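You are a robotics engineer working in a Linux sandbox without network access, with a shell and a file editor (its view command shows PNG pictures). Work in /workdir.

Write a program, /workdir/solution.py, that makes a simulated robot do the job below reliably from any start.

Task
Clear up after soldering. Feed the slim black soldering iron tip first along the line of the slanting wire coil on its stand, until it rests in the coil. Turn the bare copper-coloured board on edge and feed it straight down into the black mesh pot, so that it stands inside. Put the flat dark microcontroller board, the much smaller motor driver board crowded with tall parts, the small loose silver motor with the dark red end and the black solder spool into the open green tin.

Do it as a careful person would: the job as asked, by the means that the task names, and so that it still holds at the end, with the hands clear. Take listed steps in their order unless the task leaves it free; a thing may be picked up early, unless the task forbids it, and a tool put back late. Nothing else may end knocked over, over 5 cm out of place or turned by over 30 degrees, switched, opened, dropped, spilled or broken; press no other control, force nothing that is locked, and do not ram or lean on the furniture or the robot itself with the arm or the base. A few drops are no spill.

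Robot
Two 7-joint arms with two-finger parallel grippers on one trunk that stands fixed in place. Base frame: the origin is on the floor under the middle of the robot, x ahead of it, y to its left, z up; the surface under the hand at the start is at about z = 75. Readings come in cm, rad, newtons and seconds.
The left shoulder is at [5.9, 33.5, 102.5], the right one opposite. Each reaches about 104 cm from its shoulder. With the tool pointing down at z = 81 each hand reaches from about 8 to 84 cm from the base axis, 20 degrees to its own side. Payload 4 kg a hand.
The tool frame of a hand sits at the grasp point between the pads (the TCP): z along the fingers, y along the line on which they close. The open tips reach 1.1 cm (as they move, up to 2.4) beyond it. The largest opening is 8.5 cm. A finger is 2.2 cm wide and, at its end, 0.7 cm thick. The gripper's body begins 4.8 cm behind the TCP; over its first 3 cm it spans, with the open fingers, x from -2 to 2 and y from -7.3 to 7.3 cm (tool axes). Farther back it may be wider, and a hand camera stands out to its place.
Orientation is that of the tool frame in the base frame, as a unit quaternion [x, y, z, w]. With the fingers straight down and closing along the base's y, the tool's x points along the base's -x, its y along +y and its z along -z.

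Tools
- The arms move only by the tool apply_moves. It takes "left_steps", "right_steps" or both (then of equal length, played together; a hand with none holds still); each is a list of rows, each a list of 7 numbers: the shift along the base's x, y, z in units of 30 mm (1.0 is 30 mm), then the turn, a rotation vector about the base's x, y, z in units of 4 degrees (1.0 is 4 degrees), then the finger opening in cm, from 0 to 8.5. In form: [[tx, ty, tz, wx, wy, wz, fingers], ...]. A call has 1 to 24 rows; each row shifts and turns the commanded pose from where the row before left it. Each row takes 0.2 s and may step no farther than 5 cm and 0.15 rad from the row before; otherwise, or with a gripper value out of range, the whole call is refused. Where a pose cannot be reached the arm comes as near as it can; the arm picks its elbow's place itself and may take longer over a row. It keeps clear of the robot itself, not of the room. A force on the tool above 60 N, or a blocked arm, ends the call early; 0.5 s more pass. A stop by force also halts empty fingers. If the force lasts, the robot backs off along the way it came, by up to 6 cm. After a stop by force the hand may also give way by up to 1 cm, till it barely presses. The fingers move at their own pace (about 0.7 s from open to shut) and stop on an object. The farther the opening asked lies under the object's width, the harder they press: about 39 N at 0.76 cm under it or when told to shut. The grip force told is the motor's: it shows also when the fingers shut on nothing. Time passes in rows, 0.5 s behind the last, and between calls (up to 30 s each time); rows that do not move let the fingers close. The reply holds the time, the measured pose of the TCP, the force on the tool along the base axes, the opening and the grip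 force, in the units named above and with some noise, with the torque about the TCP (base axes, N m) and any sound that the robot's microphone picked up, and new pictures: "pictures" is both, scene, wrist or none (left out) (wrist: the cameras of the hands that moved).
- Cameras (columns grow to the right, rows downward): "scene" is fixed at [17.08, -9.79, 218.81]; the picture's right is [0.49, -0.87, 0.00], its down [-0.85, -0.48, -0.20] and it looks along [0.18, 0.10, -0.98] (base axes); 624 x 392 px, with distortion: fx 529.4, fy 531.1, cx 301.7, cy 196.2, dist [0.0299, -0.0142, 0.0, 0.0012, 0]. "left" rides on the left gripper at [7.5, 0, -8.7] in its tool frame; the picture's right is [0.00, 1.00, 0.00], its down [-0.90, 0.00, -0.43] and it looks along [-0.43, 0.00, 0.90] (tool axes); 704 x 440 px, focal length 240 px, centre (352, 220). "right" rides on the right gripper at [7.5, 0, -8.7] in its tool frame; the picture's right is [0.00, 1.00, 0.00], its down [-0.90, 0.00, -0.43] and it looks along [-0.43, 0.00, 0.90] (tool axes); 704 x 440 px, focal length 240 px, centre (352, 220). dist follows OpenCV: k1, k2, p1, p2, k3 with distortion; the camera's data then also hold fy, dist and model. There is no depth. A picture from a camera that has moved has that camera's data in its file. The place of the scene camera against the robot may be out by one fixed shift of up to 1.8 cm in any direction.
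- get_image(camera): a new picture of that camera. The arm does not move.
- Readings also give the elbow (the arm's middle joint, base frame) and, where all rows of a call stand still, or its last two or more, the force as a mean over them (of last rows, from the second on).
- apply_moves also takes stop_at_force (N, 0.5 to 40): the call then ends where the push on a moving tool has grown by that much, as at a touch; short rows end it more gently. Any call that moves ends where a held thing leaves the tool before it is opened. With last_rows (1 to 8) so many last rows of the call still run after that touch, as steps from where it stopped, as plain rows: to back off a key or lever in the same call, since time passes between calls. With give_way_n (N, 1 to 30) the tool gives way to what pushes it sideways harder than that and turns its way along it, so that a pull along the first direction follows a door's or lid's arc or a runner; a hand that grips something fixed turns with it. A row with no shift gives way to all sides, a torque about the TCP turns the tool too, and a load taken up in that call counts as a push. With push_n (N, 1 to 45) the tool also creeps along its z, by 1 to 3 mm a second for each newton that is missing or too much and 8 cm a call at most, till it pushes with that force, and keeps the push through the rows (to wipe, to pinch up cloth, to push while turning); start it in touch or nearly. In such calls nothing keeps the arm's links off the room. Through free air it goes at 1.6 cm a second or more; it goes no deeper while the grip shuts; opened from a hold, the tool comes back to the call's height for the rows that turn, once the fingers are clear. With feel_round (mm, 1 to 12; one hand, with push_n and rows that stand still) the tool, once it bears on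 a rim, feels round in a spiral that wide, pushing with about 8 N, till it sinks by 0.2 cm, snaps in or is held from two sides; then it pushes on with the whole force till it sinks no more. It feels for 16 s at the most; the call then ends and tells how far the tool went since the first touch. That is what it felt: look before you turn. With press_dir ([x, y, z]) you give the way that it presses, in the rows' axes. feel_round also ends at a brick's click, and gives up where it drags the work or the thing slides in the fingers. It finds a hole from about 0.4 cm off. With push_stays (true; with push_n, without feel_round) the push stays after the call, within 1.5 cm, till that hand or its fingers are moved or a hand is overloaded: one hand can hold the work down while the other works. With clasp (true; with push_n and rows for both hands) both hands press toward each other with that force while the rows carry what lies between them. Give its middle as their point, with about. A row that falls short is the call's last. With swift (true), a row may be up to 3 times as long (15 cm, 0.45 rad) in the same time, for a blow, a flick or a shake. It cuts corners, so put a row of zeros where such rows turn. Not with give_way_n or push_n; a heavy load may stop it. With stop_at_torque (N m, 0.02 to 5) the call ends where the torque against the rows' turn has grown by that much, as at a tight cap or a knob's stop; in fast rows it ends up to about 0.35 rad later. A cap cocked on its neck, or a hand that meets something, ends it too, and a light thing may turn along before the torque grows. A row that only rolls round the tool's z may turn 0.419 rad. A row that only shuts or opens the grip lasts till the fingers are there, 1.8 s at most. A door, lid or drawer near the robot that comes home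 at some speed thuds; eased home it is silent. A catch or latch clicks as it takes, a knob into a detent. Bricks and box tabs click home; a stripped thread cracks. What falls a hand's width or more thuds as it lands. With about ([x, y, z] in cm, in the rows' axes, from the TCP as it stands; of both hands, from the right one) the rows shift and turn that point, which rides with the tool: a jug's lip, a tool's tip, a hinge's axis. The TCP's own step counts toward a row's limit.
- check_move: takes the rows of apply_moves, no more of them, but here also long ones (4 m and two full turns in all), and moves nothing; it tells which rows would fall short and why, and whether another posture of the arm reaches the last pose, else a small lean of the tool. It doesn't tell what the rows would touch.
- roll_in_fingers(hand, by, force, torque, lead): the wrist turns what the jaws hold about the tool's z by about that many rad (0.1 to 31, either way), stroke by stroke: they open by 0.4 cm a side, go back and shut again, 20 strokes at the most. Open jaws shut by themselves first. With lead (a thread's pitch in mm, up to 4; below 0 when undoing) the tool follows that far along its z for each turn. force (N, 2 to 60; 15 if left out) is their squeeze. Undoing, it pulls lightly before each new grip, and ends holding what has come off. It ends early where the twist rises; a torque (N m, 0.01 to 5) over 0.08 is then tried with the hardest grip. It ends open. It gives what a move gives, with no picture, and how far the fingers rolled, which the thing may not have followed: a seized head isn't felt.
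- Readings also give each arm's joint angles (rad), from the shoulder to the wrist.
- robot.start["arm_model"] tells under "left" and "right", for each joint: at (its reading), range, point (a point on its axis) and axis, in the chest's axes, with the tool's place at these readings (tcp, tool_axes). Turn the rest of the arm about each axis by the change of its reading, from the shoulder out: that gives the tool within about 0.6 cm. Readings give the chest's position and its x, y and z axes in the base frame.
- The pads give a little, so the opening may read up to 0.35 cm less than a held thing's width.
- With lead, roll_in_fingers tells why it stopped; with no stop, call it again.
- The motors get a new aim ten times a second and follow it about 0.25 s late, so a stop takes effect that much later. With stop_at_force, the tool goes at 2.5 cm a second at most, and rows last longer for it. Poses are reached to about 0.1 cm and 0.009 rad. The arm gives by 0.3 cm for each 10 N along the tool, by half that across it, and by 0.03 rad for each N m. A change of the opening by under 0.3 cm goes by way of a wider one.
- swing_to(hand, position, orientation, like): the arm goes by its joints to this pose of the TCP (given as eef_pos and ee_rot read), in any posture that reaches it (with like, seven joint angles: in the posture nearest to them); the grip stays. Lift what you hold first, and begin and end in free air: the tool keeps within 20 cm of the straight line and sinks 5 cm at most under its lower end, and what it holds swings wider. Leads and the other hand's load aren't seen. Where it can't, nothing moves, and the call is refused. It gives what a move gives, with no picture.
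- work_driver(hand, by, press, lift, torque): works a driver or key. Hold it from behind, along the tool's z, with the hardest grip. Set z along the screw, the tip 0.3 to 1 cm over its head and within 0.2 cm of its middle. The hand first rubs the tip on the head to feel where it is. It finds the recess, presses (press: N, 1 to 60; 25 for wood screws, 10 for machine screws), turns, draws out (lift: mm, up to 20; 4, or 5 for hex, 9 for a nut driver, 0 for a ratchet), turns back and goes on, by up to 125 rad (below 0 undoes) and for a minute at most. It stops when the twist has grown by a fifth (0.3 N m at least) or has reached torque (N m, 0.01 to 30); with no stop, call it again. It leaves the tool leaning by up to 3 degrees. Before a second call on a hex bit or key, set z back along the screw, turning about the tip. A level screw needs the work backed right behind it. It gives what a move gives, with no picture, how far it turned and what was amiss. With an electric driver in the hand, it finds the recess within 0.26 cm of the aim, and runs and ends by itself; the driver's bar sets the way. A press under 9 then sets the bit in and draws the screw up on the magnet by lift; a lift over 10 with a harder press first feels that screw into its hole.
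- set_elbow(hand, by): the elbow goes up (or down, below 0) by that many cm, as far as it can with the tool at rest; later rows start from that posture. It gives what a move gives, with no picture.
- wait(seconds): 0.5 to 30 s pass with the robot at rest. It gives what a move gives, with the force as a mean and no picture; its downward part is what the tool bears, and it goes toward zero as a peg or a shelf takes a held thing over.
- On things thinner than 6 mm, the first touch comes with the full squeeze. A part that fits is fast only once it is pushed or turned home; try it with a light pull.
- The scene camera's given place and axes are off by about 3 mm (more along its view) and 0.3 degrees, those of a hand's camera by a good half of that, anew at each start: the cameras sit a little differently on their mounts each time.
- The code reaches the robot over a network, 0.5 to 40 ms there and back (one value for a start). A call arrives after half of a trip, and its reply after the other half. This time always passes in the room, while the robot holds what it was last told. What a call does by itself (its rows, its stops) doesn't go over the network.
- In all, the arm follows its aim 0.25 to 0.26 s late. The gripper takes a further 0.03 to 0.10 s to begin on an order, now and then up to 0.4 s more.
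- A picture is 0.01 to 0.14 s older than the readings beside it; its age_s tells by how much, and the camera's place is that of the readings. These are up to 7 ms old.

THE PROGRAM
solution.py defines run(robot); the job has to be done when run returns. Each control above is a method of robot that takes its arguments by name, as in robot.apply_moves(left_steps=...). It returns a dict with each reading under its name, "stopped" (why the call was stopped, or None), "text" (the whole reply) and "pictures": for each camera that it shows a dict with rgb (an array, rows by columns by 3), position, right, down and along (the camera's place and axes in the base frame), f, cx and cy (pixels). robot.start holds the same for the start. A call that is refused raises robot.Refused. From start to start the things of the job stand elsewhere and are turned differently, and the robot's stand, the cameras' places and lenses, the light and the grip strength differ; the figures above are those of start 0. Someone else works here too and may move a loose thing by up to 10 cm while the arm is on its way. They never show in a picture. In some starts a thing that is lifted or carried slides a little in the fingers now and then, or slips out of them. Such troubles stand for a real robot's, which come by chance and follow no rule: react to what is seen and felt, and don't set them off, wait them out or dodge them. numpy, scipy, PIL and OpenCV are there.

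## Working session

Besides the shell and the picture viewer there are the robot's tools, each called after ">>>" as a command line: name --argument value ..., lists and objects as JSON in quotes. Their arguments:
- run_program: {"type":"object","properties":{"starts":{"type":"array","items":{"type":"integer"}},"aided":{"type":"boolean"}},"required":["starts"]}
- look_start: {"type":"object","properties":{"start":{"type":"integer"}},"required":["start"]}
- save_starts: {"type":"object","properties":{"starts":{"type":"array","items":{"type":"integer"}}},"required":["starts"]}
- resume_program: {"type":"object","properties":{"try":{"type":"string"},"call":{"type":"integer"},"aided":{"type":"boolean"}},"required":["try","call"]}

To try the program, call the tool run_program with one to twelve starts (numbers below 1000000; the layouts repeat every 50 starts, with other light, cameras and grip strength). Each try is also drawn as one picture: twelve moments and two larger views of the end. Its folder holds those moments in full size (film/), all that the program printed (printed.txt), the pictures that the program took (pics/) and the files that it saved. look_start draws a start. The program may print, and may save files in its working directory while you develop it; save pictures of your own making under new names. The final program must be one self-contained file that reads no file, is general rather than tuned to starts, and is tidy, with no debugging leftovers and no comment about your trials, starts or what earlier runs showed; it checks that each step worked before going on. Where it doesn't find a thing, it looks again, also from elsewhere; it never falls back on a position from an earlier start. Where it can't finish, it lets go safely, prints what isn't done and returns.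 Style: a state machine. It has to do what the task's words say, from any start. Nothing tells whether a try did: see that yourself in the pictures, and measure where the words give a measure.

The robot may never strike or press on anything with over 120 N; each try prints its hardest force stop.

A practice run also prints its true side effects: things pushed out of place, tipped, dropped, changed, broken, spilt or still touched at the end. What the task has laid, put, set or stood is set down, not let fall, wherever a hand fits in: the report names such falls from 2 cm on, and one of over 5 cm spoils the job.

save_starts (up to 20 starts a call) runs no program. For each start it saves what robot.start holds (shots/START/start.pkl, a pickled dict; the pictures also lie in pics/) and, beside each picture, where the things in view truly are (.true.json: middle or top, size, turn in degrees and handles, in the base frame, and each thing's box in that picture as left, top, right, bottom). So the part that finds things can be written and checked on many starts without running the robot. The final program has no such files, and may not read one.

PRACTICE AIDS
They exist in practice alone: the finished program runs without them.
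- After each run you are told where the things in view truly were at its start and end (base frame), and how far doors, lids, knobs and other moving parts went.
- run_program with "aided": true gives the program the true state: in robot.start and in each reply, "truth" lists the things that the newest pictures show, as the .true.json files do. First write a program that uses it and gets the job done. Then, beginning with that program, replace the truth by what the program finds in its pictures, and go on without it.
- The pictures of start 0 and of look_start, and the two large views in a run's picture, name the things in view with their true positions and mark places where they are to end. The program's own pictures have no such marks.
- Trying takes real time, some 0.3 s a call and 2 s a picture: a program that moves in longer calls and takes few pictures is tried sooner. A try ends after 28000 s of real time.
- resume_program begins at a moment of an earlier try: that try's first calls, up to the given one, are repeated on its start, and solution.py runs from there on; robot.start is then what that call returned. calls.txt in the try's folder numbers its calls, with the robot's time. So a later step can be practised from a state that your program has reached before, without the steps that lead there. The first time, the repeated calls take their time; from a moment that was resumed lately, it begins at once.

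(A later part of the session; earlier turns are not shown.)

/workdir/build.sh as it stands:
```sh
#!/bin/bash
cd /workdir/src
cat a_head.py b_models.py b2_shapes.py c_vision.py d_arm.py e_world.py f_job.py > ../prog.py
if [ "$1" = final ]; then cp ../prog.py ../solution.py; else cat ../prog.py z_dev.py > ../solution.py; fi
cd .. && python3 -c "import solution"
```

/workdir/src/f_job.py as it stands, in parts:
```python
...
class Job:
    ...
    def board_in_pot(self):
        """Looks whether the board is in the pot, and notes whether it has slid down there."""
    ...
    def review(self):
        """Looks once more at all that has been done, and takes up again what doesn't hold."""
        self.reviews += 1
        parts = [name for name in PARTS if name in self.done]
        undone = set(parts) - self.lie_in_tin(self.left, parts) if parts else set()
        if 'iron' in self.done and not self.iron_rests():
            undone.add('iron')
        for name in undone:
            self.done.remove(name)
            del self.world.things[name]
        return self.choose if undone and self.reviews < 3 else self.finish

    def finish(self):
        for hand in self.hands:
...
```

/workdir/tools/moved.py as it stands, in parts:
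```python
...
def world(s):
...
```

>>> run_program --starts '[501,502,504,508,509,511,513,515,518,521]' --aided true

```text
start 501: the program ran to its end; ended at 401 s after 303 calls; force stops 0; side effects: none; picture: runs/055_start501/film.png
truly, at the start (base frame, cm): cordless soldering iron middle [48.8, -8.8, 75.6], turned -90.0 degrees; iron stand coil top [67.0, -6.0, 76.2], turned -90.0 degrees; copper perfboard middle [55.6, -17.6, 75.1], turned 149.0 degrees; pen pot top [56.5, -51.2, 75.4], turned 82.0 degrees; microcontroller board middle [47.9, 20.7, 75.7], turned 171.0 degrees; battery tin top [64.9, 14.1, 75.4], turned 86.0 degrees; motor driver board middle [63.2, 1.5, 76.4], turned 173.0 degrees; small brushed motor middle [54.8, 35.1, 76.2], turned -60.0 degrees; solder spool middle [48.2, 28.9, 76.7], turned 39.0 degrees; battery tin middle [64.9, 14.1, 77.5], turned 86.0 degrees; anticlockwise propeller middle [73.9, 58.5, 98.0], turned -90.0 degrees; front left motor middle [73.9, 58.5, 94.8], turned to 0.0 degrees (shut 0.0, open 360.0); iron stand middle [67.0, -8.0, 78.2], turned -90.0 degrees
truly, at the end (base frame, cm): cordless soldering iron middle [67.0, -8.9, 81.1], turned 18.0 degrees; iron stand coil top [67.0, -5.1, 76.2], turned -89.0 degrees; copper perfboard middle [56.8, -52.9, 78.7], turned -179.0 degrees; pen pot top [56.5, -51.2, 75.4], turned 82.0 degrees; microcontroller board middle [64.7, 10.4, 76.1], turned 176.0 degrees; battery tin top [64.9, 14.1, 75.4], turned 86.0 degrees; motor driver board middle [60.8, 15.2, 76.8], turned -95.0 degrees; small brushed motor middle [69.3, 15.8, 76.5], turned -94.0 degrees; solder spool middle [65.3, 19.2, 77.1], turned -60.0 degrees; pen pot middle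 [56.5, -51.2, 79.9], turned 82.0 degrees
truly, parts that move: front left motor turns from 0 (shut) to 360 (open) degrees: 0 at the start, 0 to 0 on the way, 0 at the end; transmitter power switch slides from 0 (shut) to 8 (open) mm: 0 at the start, 0 to 0 on the way, 0 at the end; yaw trim slider slides from -8 (shut) to 8 (open) mm: -0 at the start, -0 to -0 on the way, -0 at the end; roll trim slider slides from -8 (shut) to 8 (open) mm: -0 at the start, -0 to -0 on the way, -0 at the end; pitch stick turns from 0 (shut) to 24 (open) degrees: 0 at the start, 0 to 0 on the way, 0 at the end; sprung minus contact slides from 0 (shut) to 5 (open) mm: -0 at the start, -0 to -0 on the way, -0 at the end; kitchen scale tare button slides from 0 (shut) to 2 (open) mm: -0 at the start, -0 to -0 on the way, -0 at the end; iron power switch slides from 0 (shut) to 6 (open) mm: 0 at the start, 0 to 0 on the way, 0 at the end
setbacks {} done 6 cpu 38

start 502: the program ran to its end; ended at 505 s after 372 calls; force stops 0; side effects: none; picture: runs/055_start502/film.png
truly, at the start (base frame, cm): cordless soldering iron middle [38.8, -8.8, 75.6], turned -90.0 degrees; iron stand coil top [57.0, -6.0, 76.2], turned -90.0 degrees; copper perfboard middle [52.7, -24.1, 75.1], turned -108.0 degrees; pen pot top [39.1, -47.6, 75.4], turned 168.0 degrees; microcontroller board middle [46.4, -0.7, 75.7], turned -123.0 degrees; battery tin top [46.8, 22.3, 75.4], turned 130.0 degrees; motor driver board middle [56.8, 3.8, 76.4], turned 168.0 degrees; small brushed motor middle [40.3, 49.3, 76.2], turned -19.0 degrees; solder spool middle [53.5, 52.3, 76.7], turned -167.0 degrees; battery tin middle [46.8, 22.3, 77.5], turned 130.0 degrees; iron stand middle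 [57.0, -8.0, 78.2], turned -90.0 degrees; anticlockwise propeller middle [63.9, 58.5, 98.0], turned -90.0 degrees; clockwise propeller middle [84.1, 33.4, 98.0], turned -90.0 degrees; front left motor middle [63.9, 58.5, 94.8], turned to 0.0 degrees (shut 0.0, open 360.0); front right motor middle [84.1, 33.4, 94.8], turned to -0.0 degrees (shut 0.0, open 360.0); data cable middle [67.6, -16.2, 75.3]
truly, at the end (base frame, cm): cordless soldering iron middle [57.0, -8.9, 81.1], turned 17.0 degrees; iron stand coil top [56.9, -5.1, 76.2], turned -90.0 degrees; copper perfboard middle [39.1, -49.4, 78.6], turned -179.0 degrees; pen pot top [39.1, -47.6, 75.4], turned 168.0 degrees; microcontroller board middle [49.1, 18.9, 76.1], turned -140.0 degrees; battery tin top [46.8, 22.3, 75.4], turned 130.0 degrees; motor driver board middle [49.5, 25.5, 76.8], turned -50.0 degrees; small brushed motor middle [42.5, 22.2, 76.5], turned -50.0 degrees; solder spool middle [43.8, 26.9, 77.1], turned 143.0 degrees; pen pot middle [39.1, -47.6, 79.9], turned 168.0 degrees; anticlockwise propeller middle [63.9, 58.5, 98.0], turned -90.0 degrees; battery tin middle [46.8, 22.3, 77.5], turned 130.0 degrees; iron power switch middle [56.2, -10.9, 83.3], slid to 0.0 (shut 0.0, open 0.6); bench brush middle [70.0, -46.0, 76.4], turned -80.0 degrees
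truly, parts that move: front left motor turns from 0 (shut) to 360 (open) degrees: 0 at the start, 0 to 0 on the way, 0 at the end; front right motor turns from 0 (shut) to 360 (open) degrees: -0 at the start, -0 to -0 on the way, -0 at the end; pitch stick turns from 0 (shut) to 24 (open) degrees: 0 at the start, 0 to 0 on the way, 0 at the end; transmitter power switch slides from 0 (shut) to 8 (open) mm: 0 at the start, 0 to 0 on the way, 0 at the end; roll gimbal turns from 0 (shut) to 24 (open) degrees: -0 at the start, -0 to -0 on the way, -0 at the end; right channel knob turns from 0 (shut) to 270 (open) degrees: 0 at the start, 0 to 0 on the way, 0 at the end; pitch trim slider slides from -8 (shut) to 8 (open) mm: -0 at the start, -0 to -0 on the way, -0 at the end; sprung minus contact slides from 0 (shut) to 5 (open) mm: -0 at the start, -0 to -0 on the way, -0 at the end
setbacks {} done 6 cpu 50

start 504: the program ran to its end; ended at 407 s after 303 calls; force stops 0; side effects: none; picture: runs/055_start504/film.png
truly, at the start (base frame, cm): cordless soldering iron middle [38.8, -8.8, 75.6], turned -90.0 degrees; iron stand coil top [57.0, -6.0, 76.2], turned -90.0 degrees; copper perfboard middle [49.1, -18.2, 75.1], turned 101.0 degrees; pen pot top [47.5, -36.3, 75.4], turned 94.0 degrees; microcontroller board middle [39.3, 0.5, 75.7], turned 88.0 degrees; battery tin top [50.1, 19.6, 75.4], turned 89.0 degrees; motor driver board middle [67.5, 20.0, 76.4], turned -64.0 degrees; small brushed motor middle [51.9, 33.3, 76.2], turned 112.0 degrees; solder spool middle [47.9, 45.2, 76.7], turned -61.0 degrees; pen pot middle [47.5, -36.3, 79.9], turned 94.0 degrees; battery tin middle [50.1, 19.6, 77.5], turned 89.0 degrees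; iron stand middle [57.0, -8.0, 78.2], turned -90.0 degrees; anticlockwise propeller middle [63.9, 58.5, 98.0], turned -90.0 degrees; front left motor middle [63.9, 58.5, 94.8], turned to 0.0 degrees (shut 0.0, open 360.0); clockwise propeller middle [84.1, 33.4, 98.0], turned -90.0 degrees; data cable middle [67.6, -16.2, 75.3]
truly, at the end (base frame, cm): cordless soldering iron middle [56.9, -9.4, 81.1], turned 18.0 degrees; iron stand coil top [57.0, -5.6, 76.2], turned -90.0 degrees; copper perfboard middle [47.9, -37.8, 78.7], turned 0.0 degrees; pen pot top [47.5, -36.3, 75.4], turned 94.0 degrees; microcontroller board middle [49.8, 15.8, 76.1], turned -1.0 degrees; battery tin top [50.1, 19.6, 75.4], turned 89.0 degrees; motor driver board middle [54.4, 20.5, 76.8], turned -93.0 degrees; small brushed motor middle [47.0, 21.6, 76.5], turned -1.0 degrees; solder spool middle [50.3, 25.1, 77.1], turned -69.0 degrees; pen pot middle [47.5, -36.3, 79.9], turned 94.0 degrees; anticlockwise propeller middle [63.9, 58.5, 98.0], turned -90.0 degrees; front left motor middle [63.9, 58.5, 94.8], turned to 0.0 degrees (shut 0.0, open 360.0); battery tin middle [50.1, 19.6, 77.5], turned 89.0 degrees; iron power switch middle [56.1, -11.5, 83.2], slid to 0.0 (shut 0.0, open 0.6)
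truly, parts that move: front left motor turns from 0 (shut) to 360 (open) degrees: 0 at the start, 0 to 0 on the way, 0 at the end; front right motor turns from 0 (shut) to 360 (open) degrees: -0 at the start, -0 to -0 on the way, -0 at the end; transmitter power switch slides from 0 (shut) to 8 (open) mm: 0 at the start, 0 to 0 on the way, 0 at the end; pitch stick turns from 0 (shut) to 24 (open) degrees: 0 at the start, 0 to 0 on the way, 0 at the end; roll gimbal turns from 0 (shut) to 24 (open) degrees: -0 at the start, -0 to -0 on the way, -0 at the end; sprung minus contact slides from 0 (shut) to 5 (open) mm: -0 at the start, -0 to -0 on the way, -0 at the end; kitchen scale tare button slides from 0 (shut) to 2 (open) mm: -0 at the start, -0 to -0 on the way, -0 at the end; roll trim slider slides from -8 (shut) to 8 (open) mm: -0 at the start, -0 to -0 on the way, -0 at the end
setbacks {} done 6 cpu 37

start 508: the program ran to its end; ended at 572 s after 442 calls; force stops 0; side effects: none; picture: runs/055_start508/film.png
truly, at the start (base frame, cm): cordless soldering iron middle [43.8, -8.8, 75.6], turned -90.0 degrees; iron stand coil top [62.0, -6.0, 76.2], turned -90.0 degrees; copper perfboard middle [44.7, -33.4, 75.1], turned 11.0 degrees; pen pot top [52.9, -41.6, 75.4], turned -97.0 degrees; microcontroller board middle [49.3, 1.7, 75.7], turned -108.0 degrees; battery tin top [55.0, 22.0, 75.4], turned -90.0 degrees; motor driver board middle [69.7, 15.0, 76.4], turned 7.0 degrees; small brushed motor middle [45.4, 13.7, 76.2], turned -160.0 degrees; solder spool middle [54.3, 35.3, 76.7], turned -85.0 degrees; iron stand middle [62.0, -8.0, 78.2], turned -90.0 degrees; battery tin middle [55.0, 22.0, 77.5], turned -90.0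 degrees; pen pot middle [52.9, -41.6, 79.9], turned -97.0 degrees; data cable middle [72.6, -16.2, 75.3]; usb plug middle [77.3, -11.2, 75.4], turned 17.0 degrees; earphone splitter middle [71.6, 32.4, 75.3], turned 165.0 degrees; anticlockwise propeller middle [68.9, 58.5, 98.0], turned -90.0 degrees
truly, at the end (base frame, cm): cordless soldering iron middle [61.9, -8.8, 81.1], turned 17.0 degrees; iron stand coil top [61.9, -5.1, 76.2], turned -89.0 degrees; copper perfboard middle [52.9, -43.4, 78.6], turned 1.0 degrees; pen pot top [52.9, -41.6, 75.4], turned -97.0 degrees; microcontroller board middle [55.2, 17.9, 76.1], turned 178.0 degrees; battery tin top [55.0, 22.0, 75.4], turned -90.0 degrees; motor driver board middle [58.7, 22.8, 76.9], turned 11.0 degrees; small brushed motor middle [50.4, 23.8, 76.5], turned 180.0 degrees; solder spool middle [55.0, 27.4, 77.1], turned 101.0 degrees; pen pot middle [52.9, -41.6, 79.9], turned -97.0 degrees; anticlockwise propeller middle [68.9, 58.5, 98.0], turned -90.0 degrees; front left motor middle [68.9, 58.5, 94.8], turned to 0.0 degrees (shut 0.0, open 360.0); battery tin middle [55.0, 22.0, 77.5], turned -90.0 degrees; iron power switch middle [61.2, -10.8, 83.3], slid to 0.0 (shut 0.0, open 0.6)
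truly, parts that move: front left motor turns from 0 (shut) to 360 (open) degrees: 0 at the start, 0 to 0 on the way, 0 at the end; transmitter power switch slides from 0 (shut) to 8 (open) mm: 0 at the start, 0 to 0 on the way, 0 at the end; front right motor turns from 0 (shut) to 360 (open) degrees: -0 at the start, -0 to -0 on the way, -0 at the end; roll trim slider slides from -8 (shut) to 8 (open) mm: -0 at the start, -0 to -0 on the way, -0 at the end; pitch stick turns from 0 (shut) to 24 (open) degrees: 0 at the start, 0 to 0 on the way, 0 at the end; roll gimbal turns from 0 (shut) to 24 (open) degrees: -0 at the start, -0 to -0 on the way, -0 at the end; kitchen scale tare button slides from 0 (shut) to 2 (open) mm: -0 at the start, -0 to -0 on the way, -0 at the end; sprung minus contact slides from 0 (shut) to 5 (open) mm: -0 at the start, -0 to -0 on the way, -0 at the end
setbacks {'iron': 4} done 6 cpu 53

start 509: the program ran to its end; ended at 446 s after 334 calls; force stops 0; side effects: none; picture: runs/055_start509/film.png
truly, at the start (base frame, cm): cordless soldering iron middle [48.8, -8.8, 75.6], turned -90.0 degrees; iron stand coil top [67.0, -6.0, 76.2], turned -90.0 degrees; copper perfboard middle [52.3, -37.5, 75.1], turned -150.0 degrees; pen pot top [61.3, -20.0, 75.4], turned -141.0 degrees; microcontroller board middle [50.3, 3.5, 75.7], turned 102.0 degrees; battery tin top [62.4, 19.3, 75.4], turned -14.0 degrees; motor driver board middle [59.6, 1.7, 76.4], turned -93.0 degrees; small brushed motor middle [54.4, 43.9, 76.2], turned 10.0 degrees; solder spool middle [77.4, 24.7, 76.7], turned 17.0 degrees; pen pot middle [61.3, -20.0, 79.9], turned -141.0 degrees; battery tin middle [62.4, 19.3, 77.5], turned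 -14.0 degrees; iron stand middle [67.0, -8.0, 78.2], turned -90.0 degrees
truly, at the end (base frame, cm): cordless soldering iron middle [66.9, -9.0, 81.1], turned 18.0 degrees; iron stand coil top [66.8, -5.2, 76.2], turned -89.0 degrees; copper perfboard middle [61.3, -21.8, 78.6], turned 180.0 degrees; pen pot top [61.3, -20.0, 75.4], turned -141.0 degrees; microcontroller board middle [66.7, 18.6, 76.1], turned 76.0 degrees; battery tin top [62.4, 19.3, 75.4], turned -14.0 degrees; motor driver board middle [60.7, 15.5, 76.8], turned 166.0 degrees; small brushed motor middle [60.6, 23.3, 76.5], turned -14.0 degrees; solder spool middle [57.3, 20.1, 77.1], turned 17.0 degrees; pen pot middle [61.3, -20.0, 79.9], turned -141.0 degrees; battery tin middle [62.4, 19.3, 77.5], turned -14.0 degrees
truly, parts that move: transmitter power switch slides from 0 (shut) to 8 (open) mm: 0 at the start, 0 to 0 on the way, 0 at the end; front left motor turns from 0 (shut) to 360 (open) degrees: 0 at the start, 0 to 0 on the way, 0 at the end; yaw trim slider slides from -8 (shut) to 8 (open) mm: -0 at the start, -0 to -0 on the way, -0 at the end; roll trim slider slides from -8 (shut) to 8 (open) mm: -0 at the start, -0 to -0 on the way, -0 at the end; pitch stick turns from 0 (shut) to 24 (open) degrees: 0 at the start, 0 to 0 on the way, 0 at the end; sprung minus contact slides from 0 (shut) to 5 (open) mm: -0 at the start, -0 to -0 on the way, -0 at the end; kitchen scale tare button slides from 0 (shut) to 2 (open) mm: -0 at the start, -0 to -0 on the way, -0 at the end; iron power switch slides from 0 (shut) to 6 (open) mm: 0 at the start, 0 to 0 on the way, 0 at the end
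setbacks {} done 6 cpu 40

start 511: the program ran to its end; ended at 501 s after 375 calls; force stops 0; side effects: none; picture: runs/055_start511/film.png
truly, at the start (base frame, cm): cordless soldering iron middle [48.8, -8.8, 75.6], turned -90.0 degrees; iron stand coil top [67.0, -6.0, 76.2], turned -90.0 degrees; copper perfboard middle [66.4, -30.5, 75.1], turned -63.0 degrees; pen pot top [70.1, -41.7, 75.4], turned 159.0 degrees; microcontroller board middle [50.2, 3.4, 75.7], turned 62.0 degrees; battery tin top [55.0, 28.4, 75.4], turned 103.0 degrees; motor driver board middle [62.5, -16.1, 76.4], turned -61.0 degrees; small brushed motor middle [57.6, 44.0, 76.2], turned 155.0 degrees; solder spool middle [76.9, 24.5, 76.7], turned 70.0 degrees; battery tin middle [55.0, 28.4, 77.5], turned 103.0 degrees; iron stand middle [67.0, -8.0, 78.2], turned -90.0 degrees
truly, at the end (base frame, cm): cordless soldering iron middle [67.0, -8.9, 81.1], turned 18.0 degrees; iron stand coil top [67.0, -5.2, 76.2], turned -90.0 degrees; copper perfboard middle [70.1, -43.5, 78.6], turned -1.0 degrees; pen pot top [70.1, -41.7, 75.4], turned 159.0 degrees; microcontroller board middle [55.7, 24.4, 76.1], turned 12.0 degrees; battery tin top [55.0, 28.4, 75.4], turned 103.0 degrees; motor driver board middle [59.2, 30.1, 76.8], turned -78.0 degrees; small brushed motor middle [50.9, 29.8, 76.5], turned -77.0 degrees; solder spool middle [53.9, 33.5, 77.1], turned 8.0 degrees; battery tin middle [55.0, 28.4, 77.5], turned 103.0 degrees; anticlockwise propeller middle [73.9, 58.5, 98.0], turned -90.0 degrees; front left motor middle [73.9, 58.5, 94.8], turned to 0.0 degrees (shut 0.0, open 360.0); pen pot middle [70.1, -41.7, 79.9], turned 159.0 degrees
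truly, parts that move: front left motor turns from 0 (shut) to 360 (open) degrees: 0 at the start, 0 to 0 on the way, 0 at the end; transmitter power switch slides from 0 (shut) to 8 (open) mm: 0 at the start, 0 to 0 on the way, 0 at the end; yaw trim slider slides from -8 (shut) to 8 (open) mm: -0 at the start, -0 to -0 on the way, -0 at the end; roll trim slider slides from -8 (shut) to 8 (open) mm: -0 at the start, -0 to -0 on the way, -0 at the end; pitch stick turns from 0 (shut) to 24 (open) degrees: 0 at the start, 0 to 0 on the way, 0 at the end; kitchen scale tare button slides from 0 (shut) to 2 (open) mm: -0 at the start, -0 to -0 on the way, -0 at the end; sprung minus contact slides from 0 (shut) to 5 (open) mm: -0 at the start, -0 to -0 on the way, -0 at the end; iron power switch slides from 0 (shut) to 6 (open) mm: 0 at the start, 0 to 0 on the way, 0 at the end
setbacks {'board': 2} done 6 cpu 43

start 513: the program ran to its end; ended at 411 s after 302 calls; force stops 0; side effects: none; picture: runs/055_start513/film.png
truly, at the start (base frame, cm): cordless soldering iron middle [43.8, -8.8, 75.6], turned -90.0 degrees; iron stand coil top [62.0, -6.0, 76.2], turned -90.0 degrees; copper perfboard middle [51.8, -20.9, 75.1], turned 153.0 degrees; pen pot top [59.6, -36.5, 75.4], turned -13.0 degrees; microcontroller board middle [58.1, 1.8, 75.7], turned -138.0 degrees; battery tin top [55.0, 22.0, 75.4], turned -90.0 degrees; motor driver board middle [43.7, 21.2, 76.4], turned -164.0 degrees; small brushed motor middle [52.4, 54.0, 76.2], turned 47.0 degrees; solder spool middle [45.1, 47.5, 76.7], turned -56.0 degrees; iron stand middle [62.0, -8.0, 78.2], turned -90.0 degrees; battery tin middle [55.0, 22.0, 77.5], turned -90.0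 degrees; iron power switch middle [40.8, -8.0, 75.3], slid to 0.0 (shut 0.0, open 0.6); anticlockwise propeller middle [68.9, 58.5, 98.0], turned -90.0 degrees; front left motor middle [68.9, 58.5, 94.8], turned to 0.0 degrees (shut 0.0, open 360.0); pen pot middle [59.6, -36.5, 79.9], turned -13.0 degrees; data cable middle [72.6, -16.2, 75.3]
truly, at the end (base frame, cm): cordless soldering iron middle [62.0, -9.0, 81.1], turned 17.0 degrees; iron stand coil top [62.0, -5.2, 76.2], turned -90.0 degrees; copper perfboard middle [59.6, -38.3, 78.6], turned -179.0 degrees; pen pot top [59.7, -36.5, 75.4], turned -13.0 degrees; microcontroller board middle [55.1, 18.1, 76.1], turned 180.0 degrees; battery tin top [55.0, 22.0, 75.4], turned -90.0 degrees; motor driver board middle [51.5, 23.9, 76.8], turned -163.0 degrees; small brushed motor middle [57.7, 24.2, 76.5], turned 137.0 degrees; solder spool middle [55.1, 27.5, 77.1], turned -153.0 degrees; pen pot middle [59.7, -36.5, 79.9], turned -13.0 degrees; anticlockwise propeller middle [68.9, 58.5, 98.0], turned -90.0 degrees; front left motor middle [68.9, 58.5, 94.8], turned to 0.0 degrees (shut 0.0, open 360.0); battery tin middle [55.0, 22.0, 77.5], turned -90.0 degrees; iron power switch middle [61.2, -11.0, 83.3], slid to 0.0 (shut 0.0, open 0.6)
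truly, parts that move: iron power switch slides from 0 (shut) to 6 (open) mm: 0 at the start, 0 to 0 on the way, 0 at the end; front left motor turns from 0 (shut) to 360 (open) degrees: 0 at the start, 0 to 0 on the way, 0 at the end; transmitter power switch slides from 0 (shut) to 8 (open) mm: 0 at the start, 0 to 0 on the way, 0 at the end; roll trim slider slides from -8 (shut) to 8 (open) mm: -0 at the start, -0 to -0 on the way, -0 at the end; pitch stick turns from 0 (shut) to 24 (open) degrees: 0 at the start, 0 to 0 on the way, 0 at the end; roll gimbal turns from 0 (shut) to 24 (open) degrees: -0 at the start, -0 to -0 on the way, -0 at the end; kitchen scale tare button slides from 0 (shut) to 2 (open) mm: -0 at the start, -0 to -0 on the way, -0 at the end; sprung minus contact slides from 0 (shut) to 5 (open) mm: -0 at the start, -0 to -0 on the way, -0 at the end
setbacks {} done 6 cpu 38

start 515: the program ran to its end; ended at 471 s after 342 calls; force stops 0; side effects: none; picture: runs/055_start515/film.png
truly, at the start (base frame, cm): cordless soldering iron middle [48.8, -3.8, 75.6], turned -90.0 degrees; iron stand coil top [67.0, -1.0, 76.2], turned -90.0 degrees; copper perfboard middle [51.5, -11.2, 75.1], turned -2.0 degrees; pen pot top [56.9, -30.2, 75.4], turned 19.0 degrees; microcontroller board middle [48.8, 1.9, 75.7], turned -89.0 degrees; battery tin top [52.4, 33.1, 75.4], turned 4.0 degrees; motor driver board middle [68.9, 14.8, 76.4], turned -137.0 degrees; small brushed motor middle [56.8, 56.0, 76.2], turned 130.0 degrees; solder spool middle [47.6, 52.9, 76.7], turned 118.0 degrees; battery tin middle [52.4, 33.1, 77.5], turned 4.0 degrees; pen pot middle [56.9, -30.2, 79.9], turned 19.0 degrees; iron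 stand middle [67.0, -3.0, 78.2], turned -90.0 degrees
truly, at the end (base frame, cm): cordless soldering iron middle [67.0, -3.9, 81.1], turned 16.0 degrees; iron stand coil top [67.0, -0.1, 76.2], turned -89.0 degrees; copper perfboard middle [57.0, -32.0, 78.6], turned 1.0 degrees; pen pot top [56.9, -30.2, 75.4], turned 19.0 degrees; microcontroller board middle [48.6, 32.7, 76.1], turned -86.0 degrees; battery tin top [52.4, 33.1, 75.4], turned 4.0 degrees; motor driver board middle [53.4, 37.6, 76.8], turned 7.0 degrees; small brushed motor middle [54.7, 30.5, 76.5], turned 52.0 degrees; solder spool middle [57.8, 33.5, 77.1], turned 123.0 degrees; battery tin middle [52.4, 33.1, 77.5], turned 4.0 degrees; pen pot middle [56.9, -30.2, 79.9], turned 19.0 degrees; anticlockwise propeller middle [73.9, 63.5, 98.0], turned -90.0 degrees
truly, parts that move: front left motor turns from 0 (shut) to 360 (open) degrees: 0 at the start, 0 to 0 on the way, 0 at the end; transmitter power switch slides from 0 (shut) to 8 (open) mm: 0 at the start, 0 to 0 on the way, 0 at the end; roll trim slider slides from -8 (shut) to 8 (open) mm: -0 at the start, -0 to -0 on the way, -0 at the end; pitch stick turns from 0 (shut) to 24 (open) degrees: 0 at the start, 0 to 0 on the way, 0 at the end; sprung minus contact slides from 0 (shut) to 5 (open) mm: -0 at the start, -0 to -0 on the way, -0 at the end; kitchen scale tare button slides from 0 (shut) to 2 (open) mm: -0 at the start, -0 to -0 on the way, -0 at the end; roll gimbal turns from 0 (shut) to 24 (open) degrees: -0 at the start, -0 to -0 on the way, -0 at the end; iron power switch slides from 0 (shut) to 6 (open) mm: 0 at the start, 0 to 0 on the way, 0 at the end
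setbacks {'board': 1} done 6 cpu 39

start 518: the program ran to its end; ended at 566 s after 441 calls; force stops 0; side effects: none; picture: runs/055_start518/film.png
truly, at the start (base frame, cm): cordless soldering iron middle [48.8, -8.8, 75.6], turned -90.0 degrees; iron stand coil top [67.0, -6.0, 76.2], turned -90.0 degrees; copper perfboard middle [67.2, -17.8, 75.1], turned 128.0 degrees; pen pot top [60.8, -44.8, 75.4], turned -112.0 degrees; microcontroller board middle [55.5, -1.5, 75.7], turned 99.0 degrees; battery tin top [53.9, 20.4, 75.4], turned -43.0 degrees; motor driver board middle [69.0, 8.9, 76.4], turned 114.0 degrees; small brushed motor middle [57.9, 40.4, 76.2], turned -88.0 degrees; solder spool middle [51.6, 43.9, 76.7], turned -75.0 degrees; battery tin middle [53.9, 20.4, 77.5], turned -43.0 degrees; iron stand middle [67.0, -8.0, 78.2], turned -90.0 degrees; earphone splitter middle [76.6, 32.4, 75.3], turned 165.0 degrees; anticlockwise propeller middle [73.9, 58.5, 98.0], turned -90.0 degrees; pen pot middle [60.8, -44.8, 79.9], turned -112.0 degrees
truly, at the end (base frame, cm): cordless soldering iron middle [66.9, -9.0, 81.1], turned 164.0 degrees; iron stand coil top [66.9, -5.2, 76.2], turned -90.0 degrees; copper perfboard middle [61.1, -46.5, 78.7], turned 0.0 degrees; microcontroller board middle [57.0, 17.4, 76.1], turned 47.0 degrees; battery tin top [53.9, 20.4, 75.4], turned -43.0 degrees; motor driver board middle [56.5, 24.5, 76.8], turned 130.0 degrees; small brushed motor middle [49.8, 19.6, 76.5], turned -43.0 degrees; solder spool middle [50.5, 24.2, 77.1], turned -121.0 degrees; pen pot middle [60.8, -44.8, 79.9], turned -112.0 degrees; battery tin middle [53.9, 20.4, 77.5], turned -43.0 degrees
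truly, parts that move: front left motor turns from 0 (shut) to 360 (open) degrees: 0 at the start, 0 to 0 on the way, 0 at the end; transmitter power switch slides from 0 (shut) to 8 (open) mm: 0 at the start, 0 to 0 on the way, 0 at the end; yaw trim slider slides from -8 (shut) to 8 (open) mm: -0 at the start, -0 to -0 on the way, -0 at the end; roll trim slider slides from -8 (shut) to 8 (open) mm: -0 at the start, -0 to -0 on the way, -0 at the end; pitch stick turns from 0 (shut) to 24 (open) degrees: 0 at the start, 0 to 0 on the way, 0 at the end; kitchen scale tare button slides from 0 (shut) to 2 (open) mm: -0 at the start, -0 to -0 on the way, -0 at the end; sprung minus contact slides from 0 (shut) to 5 (open) mm: -0 at the start, -0 to -0 on the way, -0 at the end; iron power switch slides from 0 (shut) to 6 (open) mm: 0 at the start, 0 to 0.1 on the way, 0 at the end
setbacks {'iron': 1, 'board': 2} done 6 cpu 46

start 521: the program ran to its end; ended at 509 s after 362 calls; force stops 0; side effects: none; picture: runs/055_start521/film.png
truly, at the start (base frame, cm): cordless soldering iron middle [48.8, -8.8, 75.6], turned -90.0 degrees; iron stand coil top [67.0, -6.0, 76.2], turned -90.0 degrees; copper perfboard middle [49.0, -29.1, 75.1], turned 9.0 degrees; pen pot top [65.7, -18.3, 75.4], turned 52.0 degrees; microcontroller board middle [53.8, -18.4, 75.7], turned 36.0 degrees; battery tin top [56.1, 20.8, 75.4], turned 56.0 degrees; motor driver board middle [54.8, -1.7, 76.4], turned -116.0 degrees; small brushed motor middle [66.2, 49.3, 76.2], turned -7.0 degrees; solder spool middle [58.2, 45.7, 76.7], turned -112.0 degrees; battery tin middle [56.1, 20.8, 77.5], turned 56.0 degrees; pen pot middle [65.7, -18.3, 79.9], turned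 52.0 degrees; iron stand middle [67.0, -8.0, 78.2], turned -90.0 degrees; anticlockwise propeller middle [73.9, 58.5, 98.0], turned -90.0 degrees
truly, at the end (base frame, cm): cordless soldering iron middle [67.2, -8.8, 81.1], turned 18.0 degrees; iron stand coil top [67.1, -5.0, 76.2], turned -89.0 degrees; copper perfboard middle [64.8, -17.1, 78.6], turned 30.0 degrees; pen pot top [65.6, -18.7, 75.4], turned 52.0 degrees; microcontroller board middle [55.5, 17.5, 76.1], turned 11.0 degrees; battery tin top [56.1, 20.8, 75.4], turned 56.0 degrees; motor driver board middle [53.5, 24.2, 76.8], turned -125.0 degrees; small brushed motor middle [59.8, 20.8, 76.5], turned -78.0 degrees; solder spool middle [59.1, 25.5, 77.1], turned -61.0 degrees; anticlockwise propeller middle [73.9, 58.5, 98.0], turned -90.0 degrees; battery tin middle [56.1, 20.8, 77.5], turned 56.0 degrees; pen pot middle [65.6, -18.7, 79.9], turned 52.0 degrees
truly, parts that move: front right motor turns from 0 (shut) to 360 (open) degrees: -0 at the start, -0 to -0 on the way, -0 at the end; front left motor turns from 0 (shut) to 360 (open) degrees: 0 at the start, 0 to 0 on the way, 0 at the end; transmitter power switch slides from 0 (shut) to 8 (open) mm: 0 at the start, 0 to 0 on the way, 0 at the end; roll trim slider slides from -8 (shut) to 8 (open) mm: -0 at the start, -0 to -0 on the way, -0 at the end; pitch stick turns from 0 (shut) to 24 (open) degrees: 0 at the start, 0 to 0 on the way, 0 at the end; sprung minus contact slides from 0 (shut) to 5 (open) mm: -0 at the start, -0 to -0 on the way, -0 at the end; kitchen scale tare button slides from 0 (shut) to 2 (open) mm: -0 at the start, -0 to -0 on the way, -0 at the end; iron power switch slides from 0 (shut) to 6 (open) mm: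 0 at the start, 0 to 0 on the way, 0 at the end
setbacks {'board': 1} done 6 cpu 42
```

```bash
cd /workdir; for r in 508 511 515 518 521; do echo $r; grep -E "^(board|iron|controller|driver|motor|spool|survey):" runs/055_start$r/log.txt | cut -c1-120; done; sed -n '/take_iron/,/leave_iron/p' runs/055_start508/log.txt | grep -v "TRUTH iron stand" | cut -c1-140 | head -75; grep -B3 -A3 "TRUTH pen pot" runs/055_start521/log.txt | cut -c1-150
```

```text
508
iron: the fingers missed the iron
iron: the iron left the fingers
iron: the iron left the fingers
iron: the iron left the fingers
511
board: the fingers missed the board
board: no grasp has room
515
board: the fingers missed the board
518
iron: the iron left the fingers
board: the board left the fingers
board: the board left the fingers
521
board: no clear way for the left hand
[100] take_iron iron/iron t=117.6 cpu=23
   [109] spot r2.5 v3 stand#3 0.85 seen 0.99 [61.88 -7.95 75.  ] -90 err [-0.12  0.05] 0.0
   [112] spot r2.5 v1 iron#4 0.70 seen 0.97 [43.64 -8.72 75.  ] -0 err [-0.16  0.08] -0.3
   [115] spot r2.5 v1 iron#4 0.66 seen 0.96 [43.68 -8.92 75.  ] 2 err [-0.12 -0.12] 1.8
   TRUTH cordless soldering iron [43.8, -8.8, 75.6] -> [46.2, -14.4, 75.6] -106.0 90
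   [121] fingers left -0.10 w0.0 g23.0 F[0.4, 0.4, 0.3] p[42.39 -8.98 77.71] z[ 0.17  0.   -0.99] az1
   [122] fingers left 2.80 w2.81 g0.1 F[0.4, -1.0, -0.3] p[42.39 -8.98 77.71] z[ 0.17  0.   -0.99] az1
iron: the fingers missed the iron
[122] recover iron/iron t=143.7 cpu=24
[123] take_iron iron/iron t=145.5 cpu=24
   [132] spot r2.5 v3 stand#3 0.86 seen 0.99 [61.9  -7.93 75.  ] -90 err [-0.1   0.07] 0.0
   [135] spot r2.5 v1 iron#4 0.20 seen 0.96 [41.06 -9.23 75.  ] -101 err [-5.14  5.17] -84.7
   [135] spot r14 v1 iron#4 0.69 seen 0.93 [ 46.08 -14.28  75.  ] -16 err [-0.12  0.12] 0.4
   [142] spot r2.5 v2 iron#4 0.66 seen 0.98 [ 46.14 -14.09  75.  ] -18 err [-0.06  0.31] -2.4
   [145] spot r2.5 v1 iron#4 0.67 seen 0.97 [ 46.04 -14.32  75.  ] -16 err [-0.16  0.08] 0.5
   [148] spot r2.5 v1 iron#4 0.70 seen 0.96 [ 46.05 -14.32  75.  ] -15 err [-0.15  0.08] 0.6
   [155] fingers left -0.10 w1.15 g28.9 F[0.4, -0.5, 0.2] p[ 44.83 -13.94  77.64] z[ 0.16 -0.05 -0.99] az-15
   [156] HELD iron off [0.14 0.02 0.13] 0.1 w 1.15 z 79.1
[156] aim_iron iron/iron t=180.8 cpu=28
   [158] HELD iron off [-1.57  0.92  9.54] 18.4 w 0.0 z 83.1
   [158] 186.6 left stopped in row 24 (left hand): the held thing left the tool; p[58.54, -17.6, 85.85] F[0.7, 0.3, 0.5] w0.0
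iron: the iron left the fingers
[159] recover iron/iron t=187.7 cpu=28
[160] find_lost iron/iron t=189.6 cpu=28
   [175] spot r3 v2 iron#4 0.72 seen 0.98 [ 59.53 -23.4   75.  ] 16 err [-0.07 -0.1 ] -179.7
[175] move_aside iron/iron t=206.7 cpu=29
   [178] spot r2.5 v1 iron#4 0.78 seen 0.97 [ 59.48 -23.39  75.  ] 17 err [-0.12 -0.09] -179.4
   [181] spot r2.5 v1 iron#4 0.71 seen 0.97 [ 59.51 -23.37  75.  ] 16 err [-0.09 -0.07] 179.9
   [185] fingers right -0.10 w1.18 g28.6 F[-0.3, 0.1, -0.5] p[ 58.3  -23.73  77.65] z[ 0.17  0.05 -0.98] az16
   [186] HELD iron off [ 0.03 -0.02  0.1 ] 0.0 w 1.18 z 79.1
   [190] HELD iron off [-0.15  0.03  1.13] 0.2 w 0.02 z 76.1
   [191] 226.7 right stopped in row 1 (right hand): the held thing left the tool; p[54.87, -23.3, 78.73] F[0.0, 0.0, 0.6] w0.02
iron: the iron left the fingers
[191] recover iron/iron t=226.7 cpu=31
[192] find_lost iron/iron t=228.6 cpu=31
   [205] spot r3 v2 iron#4 0.65 seen 0.98 [ 56.12 -23.75  75.  ] -33 err [0.12 0.25] 177.6
[205] take_iron iron/iron t=240.9 cpu=33
   [216] spot r2.5 v3 stand#3 0.86 seen 0.99 [61.92 -7.91 75.  ] -90 err [-0.08  0.09] -0.0
   [219] spot r2.5 v1 iron#4 0.72 seen 0.97 [ 55.97 -23.93  75.  ] -30 err [-0.03  0.07] -179.4
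   [222] spot r2.5 v1 iron#4 0.62 seen 0.96 [ 55.85 -24.15  75.  ] -27 err [-0.15 -0.15] -175.9
   [228] fingers left -0.10 w1.15 g28.2 F[-0.8, 0.4, 0.4] p[ 54.48 -23.35  77.78] z[ 0.28 -0.14 -0.95] az-27
   [229] HELD iron off [-1.33 -2.4   3.8 ] 0.0 w 0.01 z 79.0
   [230] 271.1 left stopped in row 1 (left hand): the held thing left the tool;  p[54.46, -23.42, 81.71] F[-0.6, -0.3, -0.1] w0.01
iron: the iron left the fingers
[230] recover iron/iron t=271.1 cpu=34
[231] find_lost iron/iron t=272.8 cpu=34
   [246] spot r3 v2 iron#4 0.60 seen 0.98 [ 56.76 -22.23  75.  ] -23 err [-0.14 -0.23] 3.3
[246] take_iron iron/iron t=289.4 cpu=37
   [257] spot r2.5 v3 stand#3 0.85 seen 0.99 [61.93 -7.95 75.  ] -90 err [-0.07  0.05] 0.2
   [260] spot r2.5 v1 iron#4 0.62 seen 0.97 [ 56.83 -21.93  75.  ] -26 err [-0.07  0.07] -0.1
   [263] spot r2.5 v1 iron#4 0.66 seen 0.97 [ 56.84 -21.91  75.  ] -26 err [-0.06  0.09] 0.0
   [268] fingers left -0.10 w1.16 g29.0 F[1.0, -0.5, 0.4] p[ 55.43 -21.19  77.82] z[ 0.28 -0.14 -0.95] az-26
   [269] HELD iron off [0.08 0.02 0.07] 0.0 w 1.16 z 79.1
[269] aim_iron iron/iron t=318.3 cpu=39
   [274] shift coil [-0.    0.28] 0.72
[274] feed_iron iron/iron t=327.5 cpu=39
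   [276] 335.6 left stopped in row 24 (left hand): the force on the tool changed p[61.92, -10.33, 85.77] F[0.1, 0.5, 0.2] w1.16
   [278] 342.2 left stopped in row 4 (left hand): the force on the tool changed  p[61.97, -8.04, 83.82] F[-0.1, -0.5, 0.0] w1.16
[278] leave_iron iron/iron t=342.2 cpu=39
   TRUTH iron stand [67.0, -7.8, 78.2] -> [67.0, -7.2, 78.2] -90.0 0
   [132] 165.3 left stopped in row 24 (left hand): the force on the tool changed p[67.07, -10.13, 85.19] F[-0.9, -0.1, 0.6] w1.15
   [133] 167.7 left stopped in row 9 (left hand): the force on the tool changed  p[66.92, -9.56, 85.35] F[0.2, 0.2, 0.1] w1.15
   TRUTH pen pot [65.7, -18.3, 79.9] -> [65.6, -18.7, 79.9] 52.0 0
   TRUTH iron stand [67.0, -7.2, 78.2] -> [67.1, -8.0, 78.2] -91.0 0
   TRUTH iron stand [67.1, -8.0, 78.2] -> [67.1, -7.0, 78.2] -90.0 0
   [136] 178.7 left stopped in row 24 (left hand): the force on the tool changed p[67.09, -9.92, 85.18] F[0.7, 0.3, 0.9] w1.15
```

```bash
cd /workdir; for r in 511 515; do grep -B7 -A12 "fingers missed the board" runs/055_start$r/log.txt | cut -c1-140; echo; done; for r in 055_start521 053_start456; do grep -B9 -A5 "no clear way" runs/$r/log.txt | cut -c1-200; echo; done
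```

```text
   [143] spot r2.5 v1 board#1 0.98 seen 0.97 [ 66.42 -30.48  75.  ] 117 err [0.02 0.02] 0.4
   TRUTH copper perfboard [66.4, -30.5, 75.1] -> [65.6, -30.3, 75.1] -62.0 0
   [146] spot r2.5 v1 board#1 0.99 seen 0.97 [ 66.14 -30.38  75.  ] 117 err [ 0.54 -0.08] -0.7
   TRUTH copper perfboard [65.6, -30.3, 75.1] -> [57.6, -27.9, 75.1] -57.0 0
   [152] 191.7 right stopped in row 9 (right hand): the force on the tool changed p[66.49, -30.27, 77.21] F[1.0, 0.7, 0.5] w5.76
   [154] fingers right 3.70 w3.79 g1.5 F[-2.2, -0.4, 7.2] p[ 66.54 -30.23  77.52] z[ 0.3   0.16 -0.94] az27
   [155] fingers right 5.70 w5.73 g0.1 F[0.1, 0.5, 0.8] p[ 66.5  -30.24  77.53] z[ 0.3   0.15 -0.94] az27
board: the fingers missed the board
[155] recover board/board t=196.1 cpu=26
   [165] spot r2.5 v3 board#1 0.10 seen 0.99 [ 62.58 -30.41  75.  ] 79 err [ 4.98 -2.51] -44.2
   [165] spot r14 v3 board#1 0.98 seen 0.98 [ 57.63 -27.88  75.  ] 123 err [0.03 0.02] 0.2
   [174] spot r2.5 v3 board#1 0.99 seen 0.99 [ 57.6  -27.82  75.  ] 123 err [-0.    0.08] 0.0
board: no grasp has room
[174] recover board/board t=217.6 cpu=27
[175] move_aside board/board t=219.4 cpu=27
   [178] spot r2.5 v1 board#1 0.99 seen 0.94 [ 57.67 -27.85  75.  ] 123 err [0.07 0.05] 0.2
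   [181] spot r2.5 v1 board#1 0.99 seen 0.81 [ 57.59 -27.87  75.  ] 123 err [-0.01  0.03] 0.2
   [188] 233.2 right stopped in row 11 (right hand): the force on the tool change p[57.18, -28.14, 77.2] F[0.3, -0.1, 0.9] w5.73
   [190] fingers right 3.70 w4.97 g31.3 F[-0.9, 0.9, 5.8] p[ 57.27 -28.06  77.36] z[-0.28 -0.18 -0.94] az33
   [191] HELD board off [ 0.01 -0.   -0.03] -0.3 w 4.97 z 78.7

[140] take_board board/board t=183.2 cpu=25
   [144] spot r2.5 v1 board#1 0.99 seen 0.97 [ 51.51 -11.22  75.  ] -2 err [ 0.01 -0.02] -0.2
   [147] spot r2.5 v1 board#1 0.99 seen 0.97 [ 51.51 -11.23  75.  ] -2 err [ 0.01 -0.03] 0.0
   TRUTH copper perfboard [51.5, -11.2, 75.1] -> [52.5, -21.0, 75.1] -3.0 0
   [152] 198.4 left stopped in row 10 (left hand): the force on the tool changed p[51.64, -11.58, 77.22] F[-0.2, -0.5, 0.4] w5.76
   [154] fingers left 3.70 w3.75 g2.1 F[-2.0, -0.5, 8.0] p[ 51.56 -11.67  77.5 ] z[-0.01 -0.34 -0.94] az-92
   [155] fingers left 5.70 w5.72 g0.0 F[0.7, -0.4, 0.2] p[ 51.56 -11.63  77.5 ] z[-0.01 -0.34 -0.94] az-92
board: the fingers missed the board
[155] recover board/board t=202.4 cpu=25
[156] take_board board/board t=204.2 cpu=25
   [159] spot r2.5 v1 board#1 0.17 seen 0.97 [ 51.31 -18.83  75.  ] -176 err [-1.19  2.17] 6.9
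   [159] spot r14 v1 board#1 0.98 seen 0.97 [ 52.61 -21.    75.  ] -3 err [ 0.11 -0.  ] 0.1
   [166] spot r2.5 v2 board#1 0.98 seen 0.99 [ 52.59 -20.94  75.  ] -3 err [0.09 0.06] 0.2
   [169] spot r2.5 v1 board#1 0.99 seen 0.97 [ 52.58 -20.99  75.  ] -3 err [0.08 0.01] 0.4
   [172] spot r2.5 v1 board#1 0.99 seen 0.97 [ 52.7  -20.96  75.  ] -2 err [0.2  0.04] 0.5
   [179] 227.9 left stopped in row 10 (left hand): the force on the tool changed p[52.76, -21.38, 77.21] F[0.7, 0.7, 0.9] w5.72
   TRUTH copper perfboard [52.5, -21.0, 75.1] -> [52.8, -21.0, 75.1] -2.0 0
   [181] fingers left 3.70 w4.98 g26.2 F[0.7, -0.8, 3.9] p[ 52.76 -21.39  77.37] z[-0.01 -0.35 -0.94] az-92
   [182] HELD board off [0.03 0.   0.08] -0.1 w 4.98 z 78.7
[182] hand_over board/board t=232.3 cpu=26

   [144] spot r12 v1 stand#3 0.81 seen 0.97 [67.15 -6.98 75.  ] -88 err [-0.05  0.02] 1.2
   [144] shift handle [-0.2   0.23] 0.72
[144] take_board board/board t=196.1 cpu=25
   [147] spot r2.5 v1 board#1 0.99 seen 0.97 [ 48.92 -29.06  75.  ] 9 err [-0.08  0.04] -0.1
   TRUTH copper perfboard [49.0, -29.1, 75.1] -> [51.3, -33.7, 75.1] 7.0 0
   TRUTH copper perfboard [51.3, -33.7, 75.1] -> [51.5, -34.1, 75.1] 7.0 0
   [150] spot r2.5 v1 board#1 0.98 seen 0.97 [ 51.24 -33.58  75.  ] 7 err [-0.26  0.52] 0.4
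   TRUTH copper perfboard [51.5, -34.1, 75.1] -> [53.1, -37.3, 75.1] 7.0 0
   [157] spot r2.5 v2 board#1 0.98 seen 0.98 [ 53.09 -37.26  75.  ] 7 err [-0.01  0.04] 0.3
board: no clear way for the left hand
[157] recover board/board t=207.7 cpu=25
[158] move_aside board/board t=209.7 cpu=25
   [164] spot r2.5 v1 board#1 0.99 seen 0.94 [ 53.09 -37.28  75.  ] 7 err [-0.01  0.02] -0.5
   [167] spot r2.5 v1 board#1 0.99 seen 0.78 [ 53.1  -37.31  75.  ] 7 err [-0.   -0.01] -0.2
   [174] 231.4 right stopped in row 9 (right hand): the force on the tool changed p[53.06, -37.78, 77.2] F[0.4, 0.7, 0.2] w5.75

   [137] shift handle [ 0.05 -0.11] 0.86
[137] take_board board/board t=193.1 cpu=30
   [140] spot r2.5 v1 board#1 0.98 seen 0.97 [ 43.77 -22.24  75.  ] 108 err [0.07 0.06] -0.1
   TRUTH copper perfboard [43.7, -22.3, 75.1] -> [48.7, -22.4, 75.1] 108.0 0
   TRUTH copper perfboard [48.7, -22.4, 75.1] -> [49.2, -22.4, 75.1] 108.0 0
   [143] spot r2.5 v1 board#1 0.50 seen 0.93 [ 46.84 -23.01  75.  ] 108 err [-2.36 -0.61] -0.0
   [143] spot r14 v1 board#1 0.96 seen 0.97 [ 48.81 -22.35  75.  ] 108 err [-0.39  0.05] 0.4
   TRUTH copper perfboard [49.2, -22.4, 75.1] -> [52.2, -22.5, 75.1] 108.0 0
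   [150] spot r2.5 v2 board#1 0.97 seen 0.99 [ 52.24 -22.41  75.  ] 108 err [0.04 0.09] 0.4
board: no clear way for the left hand
[150] recover board/board t=204.1 cpu=31
[151] move_aside board/board t=206.0 cpu=31
   [154] spot r2.5 v1 board#1 0.98 seen 0.97 [ 52.28 -22.4   75.  ] 108 err [0.08 0.1 ] 0.1
   [157] spot r2.5 v1 board#1 0.97 seen 0.97 [ 52.3  -22.38  75.  ] 109 err [0.1  0.12] 0.8
   [163] 221.1 left stopped in row 11 (left hand): the force on the tool changed p[52.48, -22.84, 76.82] F[-0.2, 0.1, 1.1] w7.36
```

```bash
cd /workdir; cat > /tmp/e4.py <<'E'
from tools.ed import *
sub('f_job.py',"""            undone.add('iron')
        for name in undone:
            self.done.remove(name)
            del self.world.things[name]
""","""            undone.add('iron')
        if 'board' in self.done and (not self.board_in_pot() or self.board_slid):
            undone.add('board')
        for name in undone:
            self.done.remove(name)
            self.world.things.pop(name, None)
""")
E
python3 -c "exec(open('/tmp/e4.py').read())" && ./build.sh; cp prog.py dev/prog_056.py
```

```text
(no output)
```

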